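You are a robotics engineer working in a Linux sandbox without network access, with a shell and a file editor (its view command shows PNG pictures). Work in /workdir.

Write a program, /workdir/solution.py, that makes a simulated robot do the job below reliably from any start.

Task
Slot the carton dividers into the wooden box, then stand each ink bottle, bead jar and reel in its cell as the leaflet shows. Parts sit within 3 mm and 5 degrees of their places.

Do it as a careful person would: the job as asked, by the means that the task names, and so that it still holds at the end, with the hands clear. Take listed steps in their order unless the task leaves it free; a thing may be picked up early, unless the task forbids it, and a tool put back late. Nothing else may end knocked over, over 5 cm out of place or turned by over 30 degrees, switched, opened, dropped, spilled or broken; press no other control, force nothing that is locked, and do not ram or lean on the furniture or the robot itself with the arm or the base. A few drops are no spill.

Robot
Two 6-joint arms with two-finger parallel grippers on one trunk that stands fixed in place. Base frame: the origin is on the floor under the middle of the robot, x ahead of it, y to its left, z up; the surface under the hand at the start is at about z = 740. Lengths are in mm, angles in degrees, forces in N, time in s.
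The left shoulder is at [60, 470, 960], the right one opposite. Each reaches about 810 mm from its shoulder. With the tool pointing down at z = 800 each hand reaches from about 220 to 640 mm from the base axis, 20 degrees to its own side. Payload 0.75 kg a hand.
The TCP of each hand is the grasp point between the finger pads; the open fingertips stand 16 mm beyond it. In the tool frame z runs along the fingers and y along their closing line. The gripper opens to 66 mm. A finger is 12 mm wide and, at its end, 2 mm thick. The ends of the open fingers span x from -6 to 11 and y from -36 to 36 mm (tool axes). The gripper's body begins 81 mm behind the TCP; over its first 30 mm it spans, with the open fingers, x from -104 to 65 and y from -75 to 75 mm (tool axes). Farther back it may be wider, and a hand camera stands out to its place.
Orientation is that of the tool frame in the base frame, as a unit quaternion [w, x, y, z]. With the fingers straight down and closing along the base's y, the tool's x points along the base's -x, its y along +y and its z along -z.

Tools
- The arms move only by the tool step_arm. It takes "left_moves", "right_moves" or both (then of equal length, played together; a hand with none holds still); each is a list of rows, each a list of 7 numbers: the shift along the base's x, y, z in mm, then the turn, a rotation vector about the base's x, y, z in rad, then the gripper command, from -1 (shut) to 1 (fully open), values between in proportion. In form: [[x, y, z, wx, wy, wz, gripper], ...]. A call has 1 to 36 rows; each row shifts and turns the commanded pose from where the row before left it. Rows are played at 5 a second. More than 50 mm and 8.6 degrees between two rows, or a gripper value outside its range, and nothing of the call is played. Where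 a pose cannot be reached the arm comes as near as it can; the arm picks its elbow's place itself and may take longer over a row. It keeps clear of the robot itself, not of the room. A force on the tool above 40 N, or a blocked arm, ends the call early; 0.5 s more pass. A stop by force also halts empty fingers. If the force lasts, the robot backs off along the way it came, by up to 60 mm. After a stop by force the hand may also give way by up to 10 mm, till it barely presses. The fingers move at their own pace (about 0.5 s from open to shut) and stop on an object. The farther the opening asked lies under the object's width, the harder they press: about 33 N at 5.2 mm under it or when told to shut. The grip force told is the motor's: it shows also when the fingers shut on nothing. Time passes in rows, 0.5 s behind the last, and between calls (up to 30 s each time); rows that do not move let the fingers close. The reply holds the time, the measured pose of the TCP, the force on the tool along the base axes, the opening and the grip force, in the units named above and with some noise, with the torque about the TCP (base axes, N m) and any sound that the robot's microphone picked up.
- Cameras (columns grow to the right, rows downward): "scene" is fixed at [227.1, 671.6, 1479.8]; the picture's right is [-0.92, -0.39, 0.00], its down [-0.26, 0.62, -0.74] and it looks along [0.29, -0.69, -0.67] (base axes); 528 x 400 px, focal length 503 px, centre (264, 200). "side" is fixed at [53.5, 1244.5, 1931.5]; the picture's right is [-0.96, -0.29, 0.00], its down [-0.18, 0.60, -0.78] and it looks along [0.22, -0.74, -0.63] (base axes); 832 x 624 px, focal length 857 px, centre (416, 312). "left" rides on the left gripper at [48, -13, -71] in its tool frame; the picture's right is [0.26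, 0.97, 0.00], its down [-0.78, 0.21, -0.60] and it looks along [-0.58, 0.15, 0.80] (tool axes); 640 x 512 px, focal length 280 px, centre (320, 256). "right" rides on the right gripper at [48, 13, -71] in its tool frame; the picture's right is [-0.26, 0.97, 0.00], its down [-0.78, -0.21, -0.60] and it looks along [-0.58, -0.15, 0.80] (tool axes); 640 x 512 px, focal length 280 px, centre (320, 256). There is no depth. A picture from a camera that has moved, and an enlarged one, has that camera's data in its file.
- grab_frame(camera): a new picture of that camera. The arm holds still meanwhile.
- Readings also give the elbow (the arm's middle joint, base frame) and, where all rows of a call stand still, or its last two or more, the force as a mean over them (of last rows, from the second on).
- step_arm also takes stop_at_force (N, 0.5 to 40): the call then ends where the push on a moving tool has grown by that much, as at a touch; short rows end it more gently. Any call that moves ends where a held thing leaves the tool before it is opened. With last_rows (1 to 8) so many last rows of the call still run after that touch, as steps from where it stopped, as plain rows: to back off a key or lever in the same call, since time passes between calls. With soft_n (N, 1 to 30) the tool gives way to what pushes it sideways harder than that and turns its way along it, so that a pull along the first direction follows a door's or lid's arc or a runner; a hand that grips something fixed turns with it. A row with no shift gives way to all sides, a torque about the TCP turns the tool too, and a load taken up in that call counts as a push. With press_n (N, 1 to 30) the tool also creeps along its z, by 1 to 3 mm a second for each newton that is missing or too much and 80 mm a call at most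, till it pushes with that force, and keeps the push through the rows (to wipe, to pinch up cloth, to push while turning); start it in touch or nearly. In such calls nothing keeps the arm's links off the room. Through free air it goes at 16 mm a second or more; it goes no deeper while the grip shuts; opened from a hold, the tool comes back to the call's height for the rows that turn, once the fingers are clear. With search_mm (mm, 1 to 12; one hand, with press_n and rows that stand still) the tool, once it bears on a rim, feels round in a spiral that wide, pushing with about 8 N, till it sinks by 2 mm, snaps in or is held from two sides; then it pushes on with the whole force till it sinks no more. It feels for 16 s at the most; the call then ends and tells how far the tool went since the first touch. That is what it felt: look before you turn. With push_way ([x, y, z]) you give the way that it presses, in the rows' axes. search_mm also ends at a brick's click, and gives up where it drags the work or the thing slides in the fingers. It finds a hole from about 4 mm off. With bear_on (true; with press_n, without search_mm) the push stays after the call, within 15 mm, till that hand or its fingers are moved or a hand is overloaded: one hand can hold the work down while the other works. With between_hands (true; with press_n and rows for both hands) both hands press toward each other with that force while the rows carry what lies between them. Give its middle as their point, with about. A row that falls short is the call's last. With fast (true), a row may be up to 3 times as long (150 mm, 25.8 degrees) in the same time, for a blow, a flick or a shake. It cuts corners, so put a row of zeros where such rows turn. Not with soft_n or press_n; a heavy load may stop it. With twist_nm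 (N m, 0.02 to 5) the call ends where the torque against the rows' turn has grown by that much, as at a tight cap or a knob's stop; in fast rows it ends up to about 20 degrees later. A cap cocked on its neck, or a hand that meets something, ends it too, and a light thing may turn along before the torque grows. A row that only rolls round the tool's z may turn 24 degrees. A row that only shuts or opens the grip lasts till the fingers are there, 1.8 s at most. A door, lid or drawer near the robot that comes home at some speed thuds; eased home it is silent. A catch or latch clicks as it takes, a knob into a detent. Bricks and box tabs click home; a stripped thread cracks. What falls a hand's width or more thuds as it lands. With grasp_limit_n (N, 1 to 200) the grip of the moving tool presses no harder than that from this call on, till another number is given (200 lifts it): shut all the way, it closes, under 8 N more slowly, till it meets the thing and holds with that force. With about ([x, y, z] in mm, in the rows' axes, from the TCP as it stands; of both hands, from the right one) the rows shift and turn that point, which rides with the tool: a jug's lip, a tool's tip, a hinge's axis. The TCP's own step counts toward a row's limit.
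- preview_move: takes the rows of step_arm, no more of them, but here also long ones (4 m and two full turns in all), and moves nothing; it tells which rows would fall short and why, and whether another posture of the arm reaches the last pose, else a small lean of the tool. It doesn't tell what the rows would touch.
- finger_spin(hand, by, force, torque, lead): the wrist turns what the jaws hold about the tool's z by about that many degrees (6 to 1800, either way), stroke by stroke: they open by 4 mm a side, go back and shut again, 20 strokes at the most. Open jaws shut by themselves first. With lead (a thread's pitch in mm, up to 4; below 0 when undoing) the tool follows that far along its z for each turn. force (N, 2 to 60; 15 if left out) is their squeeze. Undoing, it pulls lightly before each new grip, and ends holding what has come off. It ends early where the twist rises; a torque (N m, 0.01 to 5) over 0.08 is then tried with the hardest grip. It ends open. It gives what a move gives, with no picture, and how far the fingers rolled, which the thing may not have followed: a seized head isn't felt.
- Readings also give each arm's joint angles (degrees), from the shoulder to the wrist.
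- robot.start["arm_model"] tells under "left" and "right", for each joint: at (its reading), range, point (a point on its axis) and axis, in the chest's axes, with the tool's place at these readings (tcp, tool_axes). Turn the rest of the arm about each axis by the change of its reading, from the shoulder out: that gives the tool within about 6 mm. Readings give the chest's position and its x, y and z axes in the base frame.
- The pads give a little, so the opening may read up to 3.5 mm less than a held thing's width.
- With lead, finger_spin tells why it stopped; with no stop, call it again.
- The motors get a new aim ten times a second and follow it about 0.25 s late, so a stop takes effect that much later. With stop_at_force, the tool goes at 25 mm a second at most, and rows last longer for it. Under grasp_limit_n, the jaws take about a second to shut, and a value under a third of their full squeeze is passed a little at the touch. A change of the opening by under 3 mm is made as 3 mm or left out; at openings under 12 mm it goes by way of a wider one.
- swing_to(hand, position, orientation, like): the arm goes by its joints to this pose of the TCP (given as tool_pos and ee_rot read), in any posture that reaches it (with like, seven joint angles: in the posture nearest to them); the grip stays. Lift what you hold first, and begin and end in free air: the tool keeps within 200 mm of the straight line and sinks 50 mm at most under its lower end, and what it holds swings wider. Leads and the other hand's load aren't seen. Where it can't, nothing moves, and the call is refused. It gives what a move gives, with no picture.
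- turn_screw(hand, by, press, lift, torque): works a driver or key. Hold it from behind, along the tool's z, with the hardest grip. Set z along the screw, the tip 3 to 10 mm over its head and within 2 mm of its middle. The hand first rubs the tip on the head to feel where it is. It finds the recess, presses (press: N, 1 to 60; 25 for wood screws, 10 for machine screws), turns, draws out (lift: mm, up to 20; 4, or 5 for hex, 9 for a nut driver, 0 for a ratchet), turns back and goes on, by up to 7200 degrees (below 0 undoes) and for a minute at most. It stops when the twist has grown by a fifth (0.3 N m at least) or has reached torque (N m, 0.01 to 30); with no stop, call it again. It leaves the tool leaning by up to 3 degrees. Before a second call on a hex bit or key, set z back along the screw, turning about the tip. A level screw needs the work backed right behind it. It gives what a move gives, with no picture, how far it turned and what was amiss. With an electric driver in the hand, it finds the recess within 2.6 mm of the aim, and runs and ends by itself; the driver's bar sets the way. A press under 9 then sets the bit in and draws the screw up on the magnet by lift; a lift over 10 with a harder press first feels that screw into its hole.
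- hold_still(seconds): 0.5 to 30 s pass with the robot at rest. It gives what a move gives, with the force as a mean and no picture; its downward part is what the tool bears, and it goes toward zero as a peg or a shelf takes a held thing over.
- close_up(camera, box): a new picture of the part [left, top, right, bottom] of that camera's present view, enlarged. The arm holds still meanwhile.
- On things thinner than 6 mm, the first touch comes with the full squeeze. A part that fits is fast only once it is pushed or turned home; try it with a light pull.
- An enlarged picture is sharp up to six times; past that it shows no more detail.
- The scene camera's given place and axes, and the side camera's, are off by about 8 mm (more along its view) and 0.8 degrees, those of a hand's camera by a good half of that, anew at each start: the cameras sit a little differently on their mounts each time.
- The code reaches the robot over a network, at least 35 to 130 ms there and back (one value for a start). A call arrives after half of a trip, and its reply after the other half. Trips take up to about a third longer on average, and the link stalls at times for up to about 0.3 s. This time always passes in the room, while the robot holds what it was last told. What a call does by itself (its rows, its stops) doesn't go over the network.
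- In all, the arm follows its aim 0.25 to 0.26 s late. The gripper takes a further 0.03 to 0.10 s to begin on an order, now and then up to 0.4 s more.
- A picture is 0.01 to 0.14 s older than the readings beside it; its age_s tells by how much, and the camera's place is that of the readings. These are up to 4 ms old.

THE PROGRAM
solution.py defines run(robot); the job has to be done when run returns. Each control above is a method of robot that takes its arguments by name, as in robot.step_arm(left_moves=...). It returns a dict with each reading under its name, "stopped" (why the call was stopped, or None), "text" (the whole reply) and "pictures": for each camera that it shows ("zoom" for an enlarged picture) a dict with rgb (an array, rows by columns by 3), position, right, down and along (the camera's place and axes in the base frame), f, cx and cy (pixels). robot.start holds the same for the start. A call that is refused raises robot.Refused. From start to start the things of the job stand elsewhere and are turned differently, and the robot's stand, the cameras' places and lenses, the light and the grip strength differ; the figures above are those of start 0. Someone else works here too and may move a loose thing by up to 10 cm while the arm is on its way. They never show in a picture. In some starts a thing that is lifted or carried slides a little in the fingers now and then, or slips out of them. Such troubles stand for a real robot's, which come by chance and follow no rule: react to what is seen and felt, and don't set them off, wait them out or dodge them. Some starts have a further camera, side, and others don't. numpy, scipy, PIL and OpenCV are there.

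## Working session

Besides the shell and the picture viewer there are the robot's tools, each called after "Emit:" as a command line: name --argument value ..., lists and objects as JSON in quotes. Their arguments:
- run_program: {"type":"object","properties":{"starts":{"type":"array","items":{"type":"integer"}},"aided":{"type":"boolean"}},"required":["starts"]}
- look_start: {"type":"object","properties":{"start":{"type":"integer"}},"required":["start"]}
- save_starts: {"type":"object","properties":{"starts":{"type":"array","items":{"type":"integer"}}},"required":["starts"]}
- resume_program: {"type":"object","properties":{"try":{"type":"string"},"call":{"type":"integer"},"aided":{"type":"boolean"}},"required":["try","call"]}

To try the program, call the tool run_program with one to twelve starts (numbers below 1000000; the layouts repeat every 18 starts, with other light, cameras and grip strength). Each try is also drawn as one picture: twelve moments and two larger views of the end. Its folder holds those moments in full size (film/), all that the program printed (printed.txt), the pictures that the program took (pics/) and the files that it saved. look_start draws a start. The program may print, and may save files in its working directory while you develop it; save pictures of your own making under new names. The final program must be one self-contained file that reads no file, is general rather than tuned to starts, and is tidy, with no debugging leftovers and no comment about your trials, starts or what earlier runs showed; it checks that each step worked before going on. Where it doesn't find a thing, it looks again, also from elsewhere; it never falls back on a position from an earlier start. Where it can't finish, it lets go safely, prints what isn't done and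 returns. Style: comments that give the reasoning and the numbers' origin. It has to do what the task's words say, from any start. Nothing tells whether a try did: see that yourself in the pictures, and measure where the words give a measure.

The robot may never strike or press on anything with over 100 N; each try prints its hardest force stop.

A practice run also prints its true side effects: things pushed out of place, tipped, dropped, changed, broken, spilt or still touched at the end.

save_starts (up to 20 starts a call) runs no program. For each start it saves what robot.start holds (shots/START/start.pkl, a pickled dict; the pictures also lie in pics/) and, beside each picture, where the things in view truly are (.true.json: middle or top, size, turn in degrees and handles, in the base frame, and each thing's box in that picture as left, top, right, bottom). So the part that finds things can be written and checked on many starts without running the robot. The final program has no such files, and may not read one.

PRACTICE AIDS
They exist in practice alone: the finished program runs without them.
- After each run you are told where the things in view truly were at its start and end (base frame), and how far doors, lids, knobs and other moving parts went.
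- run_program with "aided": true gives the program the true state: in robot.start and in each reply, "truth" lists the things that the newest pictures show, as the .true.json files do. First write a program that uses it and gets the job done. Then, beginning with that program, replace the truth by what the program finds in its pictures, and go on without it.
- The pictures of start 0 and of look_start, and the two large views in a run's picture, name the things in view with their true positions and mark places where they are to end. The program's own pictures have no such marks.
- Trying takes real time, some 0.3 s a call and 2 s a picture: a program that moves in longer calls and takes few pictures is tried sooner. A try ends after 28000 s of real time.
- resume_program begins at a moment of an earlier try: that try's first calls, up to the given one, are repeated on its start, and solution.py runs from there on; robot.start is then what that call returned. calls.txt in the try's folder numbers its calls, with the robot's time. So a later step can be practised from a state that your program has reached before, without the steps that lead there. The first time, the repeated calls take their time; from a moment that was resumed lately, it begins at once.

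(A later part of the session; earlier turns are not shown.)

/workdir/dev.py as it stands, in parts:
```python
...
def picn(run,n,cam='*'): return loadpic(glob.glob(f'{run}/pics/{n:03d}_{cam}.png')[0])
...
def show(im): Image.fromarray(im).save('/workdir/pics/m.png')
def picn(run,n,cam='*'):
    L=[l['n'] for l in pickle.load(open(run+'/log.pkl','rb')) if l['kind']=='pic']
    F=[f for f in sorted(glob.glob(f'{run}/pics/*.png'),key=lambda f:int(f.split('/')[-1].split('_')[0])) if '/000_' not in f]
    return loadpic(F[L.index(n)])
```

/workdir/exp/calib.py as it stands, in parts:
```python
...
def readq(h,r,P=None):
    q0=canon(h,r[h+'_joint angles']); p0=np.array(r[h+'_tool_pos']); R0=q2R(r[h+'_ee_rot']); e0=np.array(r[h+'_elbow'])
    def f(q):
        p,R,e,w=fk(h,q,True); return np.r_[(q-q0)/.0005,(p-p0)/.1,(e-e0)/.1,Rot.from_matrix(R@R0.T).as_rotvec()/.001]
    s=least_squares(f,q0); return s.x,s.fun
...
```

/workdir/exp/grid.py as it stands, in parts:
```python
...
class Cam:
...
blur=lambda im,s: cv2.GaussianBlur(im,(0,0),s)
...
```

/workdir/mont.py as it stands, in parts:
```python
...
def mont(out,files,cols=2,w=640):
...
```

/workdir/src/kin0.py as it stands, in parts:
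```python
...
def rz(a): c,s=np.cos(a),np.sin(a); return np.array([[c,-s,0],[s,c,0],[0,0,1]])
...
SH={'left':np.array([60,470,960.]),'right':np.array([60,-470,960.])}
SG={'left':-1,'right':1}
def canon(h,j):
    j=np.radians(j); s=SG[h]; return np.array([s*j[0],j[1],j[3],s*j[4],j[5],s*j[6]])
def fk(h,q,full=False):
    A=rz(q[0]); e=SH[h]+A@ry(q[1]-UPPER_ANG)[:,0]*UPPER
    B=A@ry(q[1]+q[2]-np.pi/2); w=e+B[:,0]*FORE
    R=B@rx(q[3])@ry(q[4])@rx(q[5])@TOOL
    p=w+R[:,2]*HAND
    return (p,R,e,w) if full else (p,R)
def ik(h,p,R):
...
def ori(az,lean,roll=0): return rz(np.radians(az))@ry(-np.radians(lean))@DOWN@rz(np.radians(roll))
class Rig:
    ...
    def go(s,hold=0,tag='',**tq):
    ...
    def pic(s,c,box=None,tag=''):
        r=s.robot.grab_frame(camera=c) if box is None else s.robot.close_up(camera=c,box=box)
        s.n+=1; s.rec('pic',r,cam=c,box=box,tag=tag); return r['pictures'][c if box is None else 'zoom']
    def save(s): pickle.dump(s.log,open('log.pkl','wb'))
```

```bash
cd /workdir; python3 -c "
import sys; sys.path.insert(0,'exp')
from calib import *
for h in SH:
    A=[];B=[]
    for s in range(20):
        d=pickle.load(open(f'shots/{s}/start.pkl','rb')); m=d['arm_model'][h]; c=Cam(d['pictures'][h]); R=np.array(m['tool_axes']).T; p=np.array(d[h+'_tool_pos'])
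        A.append(R.T@(c.C-p)); B.append(R.T@c.R)
    print(np.mean(A,0),np.std(A,0),np.mean(B,0).T.round(4).tolist(),np.std(B,0).max())
g=lambda im:(255*(im/255.)**.5).astype('u1')
mont('pics/m.png',[g(picn('runs/005_start0',n)['rgb']) for n in (6,9,12,15,5,8)],3,640)
"
```

```text
[ 48.06 -12.87 -71.39] [0.71 0.6  0.17] [[0.2561, 0.9666, 0.0001], [-0.7756, 0.2055, -0.5968], [-0.5769, 0.1528, 0.8024]] 0.000777146022974144
[ 47.74  12.62 -70.15] [0.87 1.07 0.21] [[-0.2559, 0.9667, -0.0001], [-0.7757, -0.2053, -0.5968], [-0.5769, -0.1526, 0.8024]] 0.000796528768769566
```

View /workdir/pics/m.png

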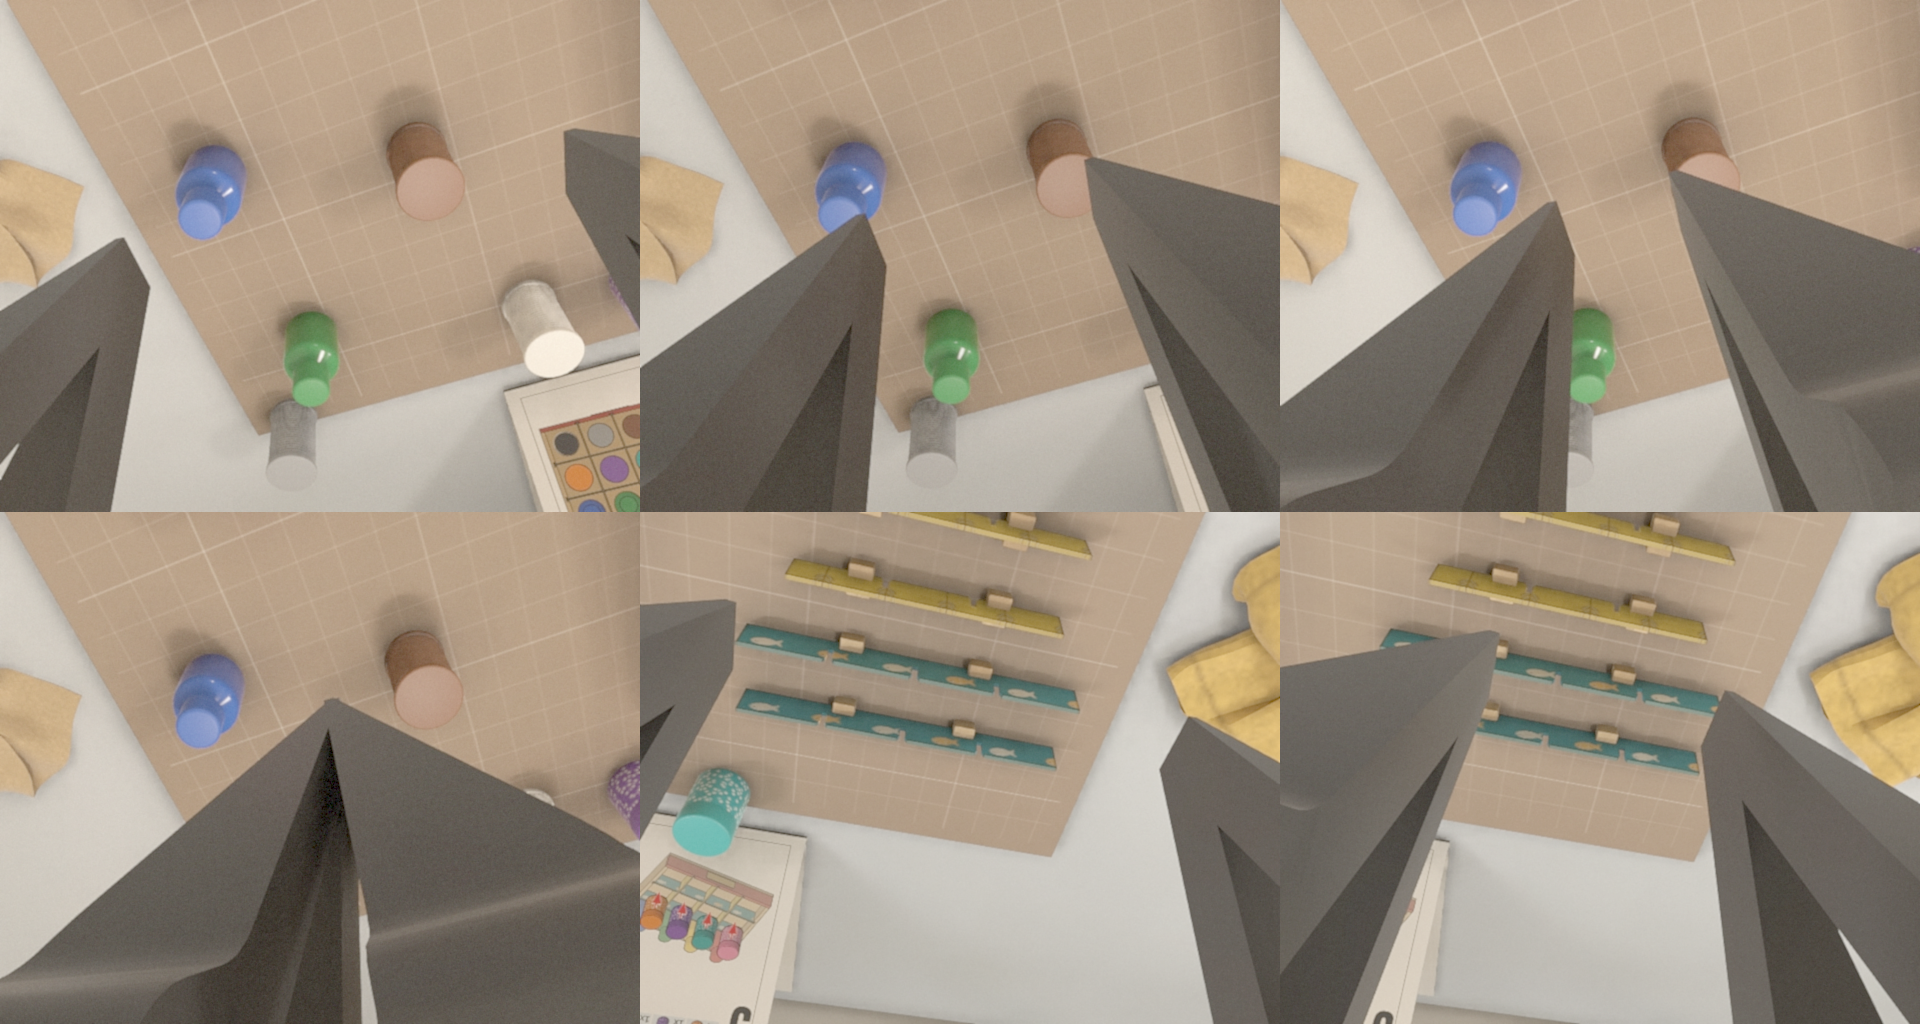

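```bash
cd /workdir; python3 -c "
import sys; sys.path.insert(0,'exp')
from calib import *
ims=[]
for n in (6,5,3):
    o=np.zeros((512,640,3),'u1')
    for s,col in zip((0,2,3,13,16,17),[(255,0,0),(0,255,0),(0,128,255),(255,255,0),(255,0,255),(255,255,255)]):
        g=blur(picn(f'runs/005_start{s}',n)['rgb'][...,0].astype('f4'),1.5)<70
        cs,_=cv2.findContours(g.astype('u1'),cv2.RETR_LIST,cv2.CHAIN_APPROX_NONE); cv2.drawContours(o,[c for c in cs if len(c)>300],-1,col,1)
    ims.append(o)
mont('pics/m.png',ims+[picn(f'runs/005_start{s}',n)['rgb'] for s,n in ((2,73),(3,75),(13,77),(16,82),(17,73),(16,70))],3,640)
"
```

```text
(no output)
```

View /workdir/pics/m.png

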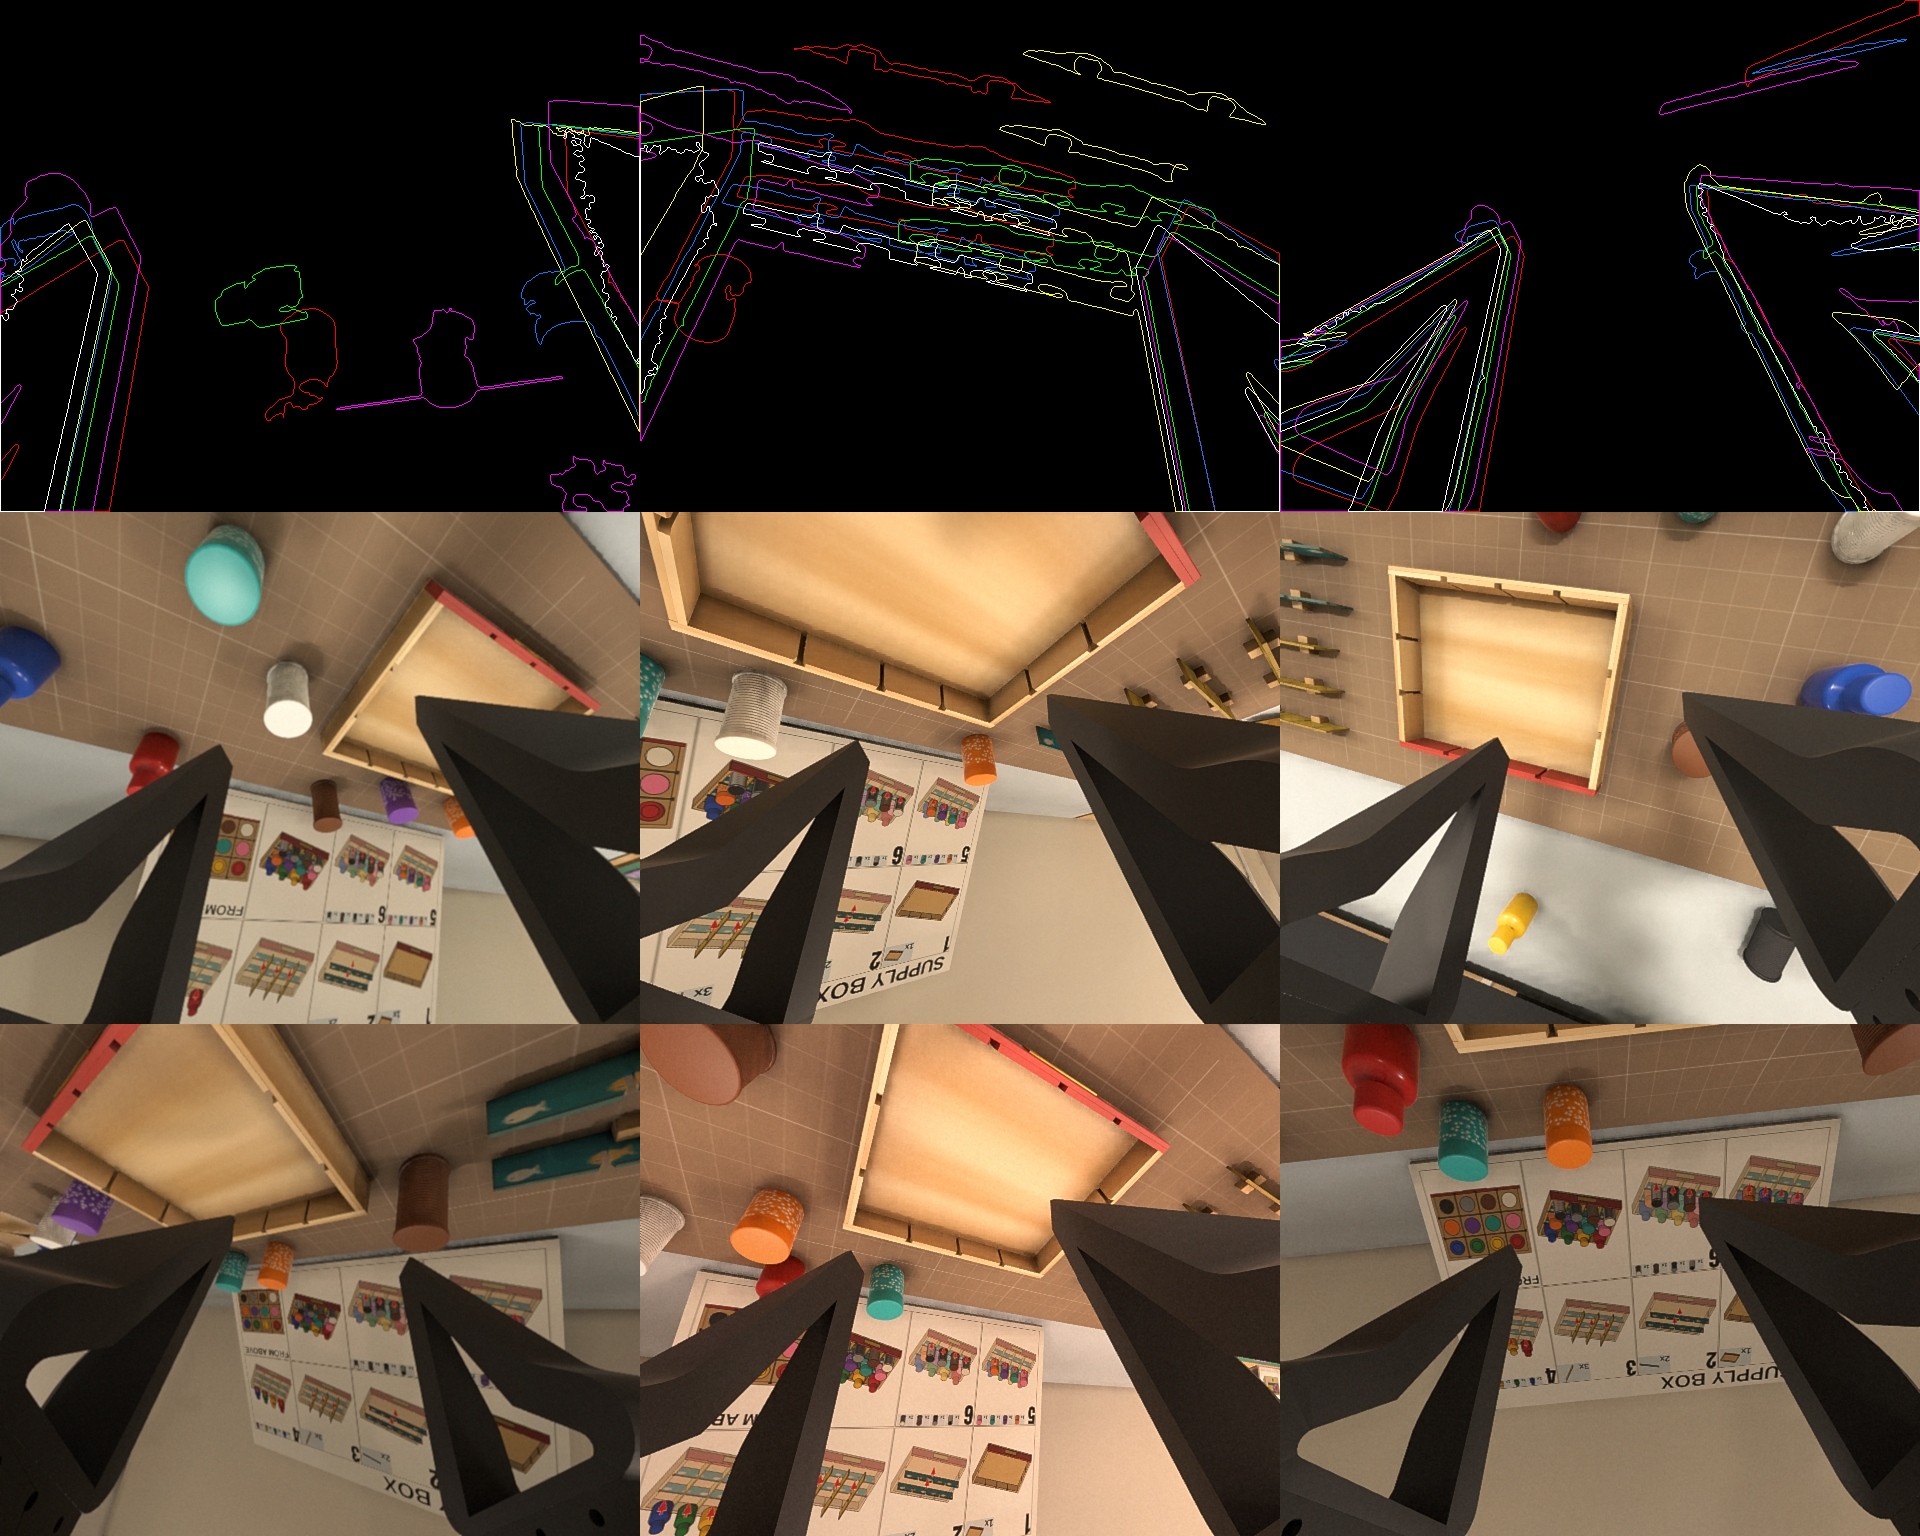

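```bash
cd /workdir; python3 -c "import matplotlib; print(matplotlib.__version__)"; cat > exp/tri.py <<'E'
import sys; sys.path.insert(0,'/workdir/exp')
from calib import *
W=np.full((6*150,6*300,3),255,'u1')
for si,s in enumerate((0,2,3,13,16,17)):
    L=pickle.load(open(f'runs/005_start{s}/log.pkl','rb'))
    for h,col in (('left',(255,0,0)),('right',(0,0,255))):
        T=[l for l in L if l['kind']=='move' and l['tag']=='tri']
        c=np.degrees([l['q'][h] for l in T]); m=np.degrees([readq(h,l['r'])[0] for l in T]); c0=c[9]
        for j in range(6):
            pts=np.c_[j*300+120+(c[:,j]-c0[j])*100*(-1 if j==2 else 1),si*150+75-(m[:,j]-c[:,j])*50].astype('i4')
            cv2.polylines(W,[pts],False,col,1); cv2.line(W,(j*300,si*150+75),(j*300+280,si*150+75),(0,0,0))
            for k in (-1,1): cv2.line(W,(j*300,si*150+75+50*k),(j*300+280,si*150+75+50*k),(200,200,200))
            for p in pts: cv2.circle(W,tuple(map(int,p)),2,col,-1)
        if s in(0,) and h=='right':
            pq=None
            for l in L:
                if l['kind']!='pic' and l.get('tag')!='tri':
                    if pq is not None: print(np.degrees(l['q'][h]-pq).round(),np.degrees(readq(h,l['r'])[0]-l['q'][h]), fk(h,canon(h,l['r'][h+'_joint angles']))[0]-l['r'][h+'_tool_pos'])
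                    pq=l['q'][h]
show(W)
E
python3 exp/tri.py
```

```text
[-21.   7.  -3.   0.  -6. -21.] [-0.13 -0.14 -0.03  0.45  0.51 -0.09] [-0.36  0.19 -0.26]
[0. 0. 0. 0. 0. 0.] [-0.13 -0.12 -0.09  0.45  0.51 -0.09] [-0.31  0.29  0.26]
[0. 0. 0. 0. 0. 0.] [-0.15 -0.07 -0.16  0.3   0.43 -0.09] [-0.37  0.15  0.05]
[0. 0. 0. 0. 0. 0.] [-0.17 -0.06 -0.18  0.46  0.17 -0.1 ] [0.05 0.66 0.58]
[0. 0. 0. 0. 0. 0.] [-0.18 -0.05 -0.2   0.37  0.35 -0.1 ] [-0.19  0.62  0.57]
[ -6.  25. -31.   0.   7. -10.] [0.05 0.22 0.24 0.56 0.08 0.03] [-0.11  0.28  0.38]
[  0. -12.  37.   0. -45. -20.] [-0.02  1.39 -0.22  1.47  0.52 -1.1 ] [-0.02 -0.13  0.08]
[  2.   6.  -3.   0. -23.  -0.] [-0.77 -0.37  1.15  3.43  0.46 -3.19] [-0.27 -0.01 -0.43]
[ -0.  -6.   4.  -0.  32. -60.] [-0.54  1.57 -1.1   1.31  1.97 -0.9 ] [ 0.29 -0.    0.11]
[  0.  -8.   8.   0. -11. -60.] [-0.39  1.83 -1.76  0.29  3.23  0.12] [-0.07  0.39 -0.36]
[  3.   4.  -9.  -0.  -5. -45.] [ 0.11  0.58 -0.99 -1.21  3.31  1.22] [-0.1   0.35 -0.09]
[ -3. -10.  21.   0.  19. 205.] [ 0.19  0.17  0.53  0.52 -0.49 -0.59] [-0.03  0.07  0.18]
[ -6.  15. -18.  18. -17. -81.] [-0.08 -0.13  0.62  1.26  1.2  -0.79] [-0.48 -0.67 -0.6 ]
[ 22.  -0.  -4. -60.  -8. 101.] [-0.19  0.88  1.62  0.64 -0.95 -0.84] [ 0.29 -0.46 -0.13]
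[  1.  12. -26.  42.  32. -61.] [-0.69 -0.27  1.03  1.41  0.07 -0.79] [0.11 0.17 0.05]
[  2.   4.   5.  -0. -24.   0.] [-0.37 -0.31  0.3   1.79  0.44 -1.49] [-0.    0.09  0.39]
[   0.   -4.   -5.    0.    9. -160.] [ 0.01  2.91 -2.55 -1.    4.02  0.89] [0.02 0.33 0.71]
[-25. -39.  50.   0.  18. 160.] [-0.18  0.36 -0.4   1.1   0.79 -1.58] [-0.09  0.27  0.38]
[0. 0. 0. 0. 0. 0.] [-0.22  0.19 -0.14  1.09  0.7  -1.3 ] [-0.13 -0.13 -0.36]
[0. 0. 0. 0. 0. 0.] [-0.22  0.18 -0.13  1.09  0.7  -1.3 ] [-0.03 -0.03 -0.36]Traceback (most recent call last):
  File "<string>", line 1, in <module>
    import matplotlib; print(matplotlib.__version__)
    ^^^^^^^^^^^^^^^^^
ModuleNotFoundError: No module named 'matplotlib'
```

View /workdir/pics/m.png

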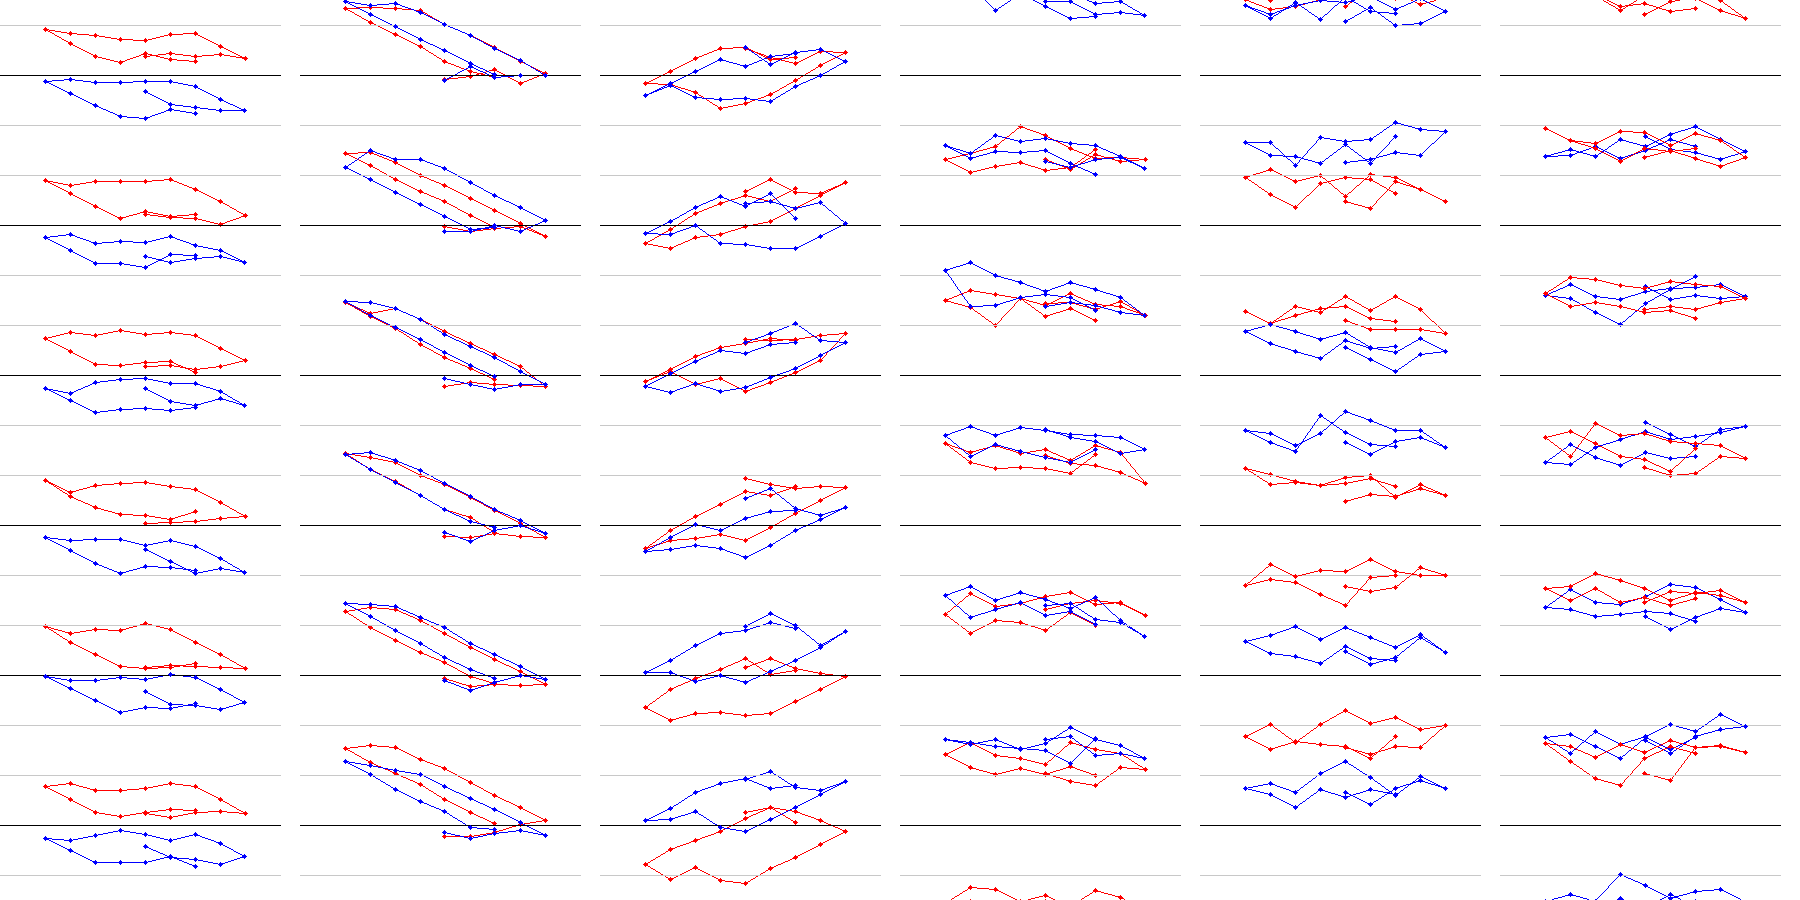

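```bash
cd /workdir; cat > exp/ident.py <<'E'
def run(robot):
    G=Rig(robot)
    def Q(h,x,y,z,lean,daz=0,roll=0):
        s=SG[h]; p=np.array([x,-s*y,z],float); d=p-SH[h]
        q=ik(h,p,ori(np.degrees(np.arctan2(d[1],d[0]))+s*daz,lean,s*roll)); assert q is not None,(h,x,y,z,lean)
        return q
    for h in SH:
        p=np.array([700,-SG[h]*300,900.])
        print(robot.preview_move(**{h+'_moves':[[0,0,0,0,0,0,1],[*map(float,p-G.p[h]),0,0,0,1]]})['text'])
    G.go(left=Q('left',600,150,880,25),right=Q('right',600,150,880,25),hold=1)
    for i in range(8): G.go(tag='still',**G.q)
    e=np.eye(6)*np.radians(1)
    for sg in (1,-1):
        for i in range(26): G.go(tag='a',left=G.q['left']+sg*(e[0]*.05+e[4]*.1),right=G.q['right']+sg*(e[1]*.1+e[3]*.1))
    for sg in (1,-1):
        for i in range(20): G.go(tag='b',left=G.q['left']+sg*(e[2]*.1+e[3]*.2),right=G.q['right']+sg*(e[0]*.1+e[4]*.05))
    # the left gripper as the right camera sees it
    G.go(left=Q('left',450,300,980,0),right=Q('right',450,300,980,0))
    G.go(right=ik('right',np.array([470,-130,1010.]),ori(80,50)),hold=1)
    for az in (0,-45,-90,-180):
        G.go(left=ik('left',np.array([450,90,950.]),ori(az,0)),hold=1); G.pic('right',[160,60,480,316]); G.pic('left')
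    G.g['left']=0; G.go(left=ik('left',np.array([450,90,950.]),ori(-90,0)),hold=3); G.pic('right',[160,60,480,316])
    G.save()
E
cat src/kin0.py exp/ident.py > solution.py
```

```text
(no output)
```

Emit:
run_program --starts '[17]'

```text
start 17: the program ran to its end; ended at 97 s after 119 calls; force stops 0; side effects: none; picture: runs/006_start17/film.png
truly, at the start (base frame, mm): long divider middle [565.0, 245.0, 760.0], turned -90.0 degrees; long divider middle [605.0, 245.0, 760.0], turned -90.0 degrees; short divider middle [445.0, 245.0, 760.0], turned -90.0 degrees; short divider middle [485.0, 245.0, 760.0], turned -90.0 degrees; short divider middle [525.0, 245.0, 760.0], turned -90.0 degrees; red ink bottle middle [682.0, -151.0, 778.0], turned -147.0 degrees; yellow ink bottle middle [305.0, -112.0, 769.0], turned -47.0 degrees; green ink bottle middle [632.0, -331.0, 778.0], turned 107.0 degrees; blue ink bottle middle [528.0, -329.0, 778.0], turned -54.0 degrees; pink bead jar middle [315.0, -307.0, 763.0], turned 0.0 degrees; teal bead jar middle [666.0, -60.0, 772.0], turned 39.0 degrees; purple bead jar middle [510.0, -237.0, 772.0], turned -90.0 degrees; orange bead jar middle [614.0, -157.0, 772.0], turned 144.0 degrees; white thread reel middle [650.0, -237.0, 775.0], turned -90.0 degrees; brown thread reel middle [510.0, -175.0, 775.0], turned -90.0 degrees; grey thread reel middle [734.0, -359.0, 756.0], turned -91.0 degrees
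truly, at the end (base frame, mm): long divider middle [565.0, 245.0, 760.0], turned -90.0 degrees; long divider middle [605.0, 245.0, 760.0], turned -90.0 degrees; short divider middle [445.0, 245.0, 760.0], turned -90.0 degrees; short divider middle [485.0, 245.0, 760.0], turned -90.0 degrees; short divider middle [525.0, 245.0, 760.0], turned -90.0 degrees; red ink bottle middle [682.0, -151.0, 778.0], turned -147.0 degrees; yellow ink bottle middle [305.0, -112.0, 769.0], turned -47.0 degrees; green ink bottle middle [632.0, -331.0, 778.0], turned 107.0 degrees; blue ink bottle middle [528.0, -329.0, 778.0], turned -54.0 degrees; pink bead jar middle [315.0, -307.0, 763.0], turned 0.0 degrees; teal bead jar middle [666.0, -60.0, 772.0], turned 39.0 degrees; purple bead jar middle [510.0, -237.0, 772.0], turned -90.0 degrees; orange bead jar middle [614.0, -157.0, 772.0], turned 144.0 degrees; white thread reel middle [650.0, -237.0, 775.0], turned -90.0 degrees; brown thread reel middle [510.0, -175.0, 775.0], turned -90.0 degrees; grey thread reel middle [734.0, -359.0, 756.0], turned -91.0 degrees
left hand would fall short: row 2 (row 2: the arm is stretched; short by 124.0 mm and 0.0 degrees; no clear posture reaches the last pose from here)
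right hand would fall short: row 2 (row 2: the arm is stretched; short by 110.0 mm and 0.0 degrees; no clear posture reaches the last pose from here)
```

```bash
cd /workdir; cat > exp/ident_a.py <<'E'
import sys; sys.path.insert(0,'/workdir/exp')
from calib import *
run='runs/006_start17'
L=pickle.load(open(run+'/log.pkl','rb'))
np.set_printoptions(precision=1,linewidth=400)
for tag in('still','a','b'):
  for h in SH:
    T=[l for l in L if l.get('tag')==tag]; q=T[0]['q'][h]; A=rz(q[0])
    P=np.array([l['r'][h+'_tool_pos'] for l in T]); P=(P-P[0])@A; C=np.array([fk(h,l['q'][h])[0] for l in T]); C=(C-C[0])@A
    print(tag,h,'cmd step',(C[1]-C[0]).round(2).tolist())
    for k,nm in ((1,'lat'),(2,'z')): print('  ',nm,' '.join('%.1f'%v for v in P[:,k]))
mont('pics/m.png',sorted(glob.glob(run+'/pics/*zoom.png')),3,640)
E
python3 exp/ident_a.py
```

```text
still left cmd step [0.0, 0.0, 0.0]
   lat 0.0 -0.1 -0.0 -0.1 -0.2 -0.2 -0.5 -0.5
   z 0.0 0.0 -0.1 -0.1 -0.1 -0.1 0.0 -0.1
still right cmd step [0.0, 0.0, 0.0]
   lat 0.0 -0.1 -0.0 -0.1 -0.1 -0.0 -0.1 -0.4
   z 0.0 0.1 0.1 0.1 0.2 0.2 0.2 0.0
a left cmd step [-0.32, 0.55, -0.15]
   lat 0.0 -0.1 -0.0 0.0 0.0 0.1 0.4 0.4 0.6 2.0 3.3 3.5 3.6 3.8 3.8 4.9 5.2 5.6 5.6 6.9 6.9 7.4 7.4 8.8 9.0 9.5 9.5 9.6 9.7 9.7 9.7 9.9 9.9 9.9 9.9 9.1 8.9 8.9 8.9 8.6 8.5 7.5 7.3 6.8 5.6 5.5 5.4 4.8 4.4 4.3 2.3 2.1
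   z 0.0 0.0 0.0 -1.2 -0.9 -0.9 -1.7 -1.6 -1.7 -1.7 -1.7 -1.9 -1.9 -2.7 -2.9 -2.8 -2.8 -3.7 -3.6 -3.6 -3.6 -4.2 -4.4 -4.1 -4.2 -4.1 -4.3 -4.4 -4.4 -4.4 -4.3 -3.6 -2.8 -2.8 -2.9 -3.1 -3.1 -3.2 -3.2 -3.8 -3.9 -4.4 -4.6 -4.4 -3.8 -3.7 -3.7 -3.8 -3.1 -3.2 -3.0 -3.0
a right cmd step [-0.14, 0.27, -1.09]
   lat 0.0 0.6 0.8 2.3 2.4 2.3 2.2 2.2 2.3 3.6 3.8 3.8 3.8 3.3 3.6 3.6 4.9 4.9 4.6 4.6 4.9 6.3 6.3 6.3 6.3 6.5 6.5 6.5 6.5 6.3 5.4 5.3 5.4 4.4 4.7 4.9 4.0 3.7 3.7 3.8 3.1 3.2 3.0 2.2 2.2 2.2 1.5 1.5 0.7 1.5 0.6 0.6
   z 0.0 -0.3 -1.3 -2.3 -2.5 -2.6 -5.5 -5.9 -6.0 -12.5 -13.6 -13.8 -13.4 -15.6 -15.0 -15.3 -16.1 -16.4 -18.6 -22.2 -22.1 -24.3 -24.4 -25.6 -26.1 -26.4 -26.5 -26.6 -26.8 -26.5 -26.1 -26.2 -26.6 -25.7 -26.0 -26.0 -26.1 -25.9 -26.0 -25.9 -25.7 -25.4 -24.1 -23.9 -23.7 -23.4 -23.0 -22.6 -18.0 -18.3 -17.2 -16.9
b left cmd step [-0.44, 0.54, -0.65]
   lat 0.0 0.4 1.1 1.1 1.9 2.3 2.6 3.3 3.3 4.6 4.5 6.0 6.0 5.7 7.2 7.3 8.8 8.8 8.7 9.2 9.0 8.9 8.3 8.2 7.5 6.9 6.7 5.8 4.4 4.1 4.0 2.8 2.8 2.6 1.1 1.2 1.1 -0.4 -0.5 -2.1
   z 0.0 0.4 -0.3 -0.4 -0.4 -0.5 -2.4 -2.9 -4.4 -4.6 -6.0 -6.2 -6.4 -7.0 -7.3 -7.3 -7.8 -8.9 -11.0 -11.3 -11.5 -11.5 -11.1 -11.1 -11.3 -11.1 -11.1 -11.4 -10.7 -10.5 -10.5 -10.4 -8.9 -7.9 -7.6 -6.6 -6.3 -5.7 -3.7 -3.4
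b right cmd step [-0.16, 1.09, -0.07]
   lat 0.0 -0.3 0.3 0.4 1.4 2.7 3.6 4.6 5.4 5.8 8.1 9.0 10.1 10.6 12.2 12.6 13.2 15.0 16.4 17.4 17.9 18.0 17.9 17.8 17.9 18.3 16.3 15.7 15.1 14.3 12.5 11.7 9.8 9.4 7.2 6.3 4.6 3.3 2.8 2.0
   z 0.0 0.3 0.6 0.8 1.6 1.5 1.4 1.6 1.4 1.6 1.7 1.9 2.1 2.2 0.9 0.8 1.7 2.0 2.1 2.3 2.5 2.7 2.8 3.0 3.2 3.8 3.8 4.0 4.2 4.0 4.6 4.7 4.7 4.8 5.0 5.2 5.5 5.7 5.6 6.3
```

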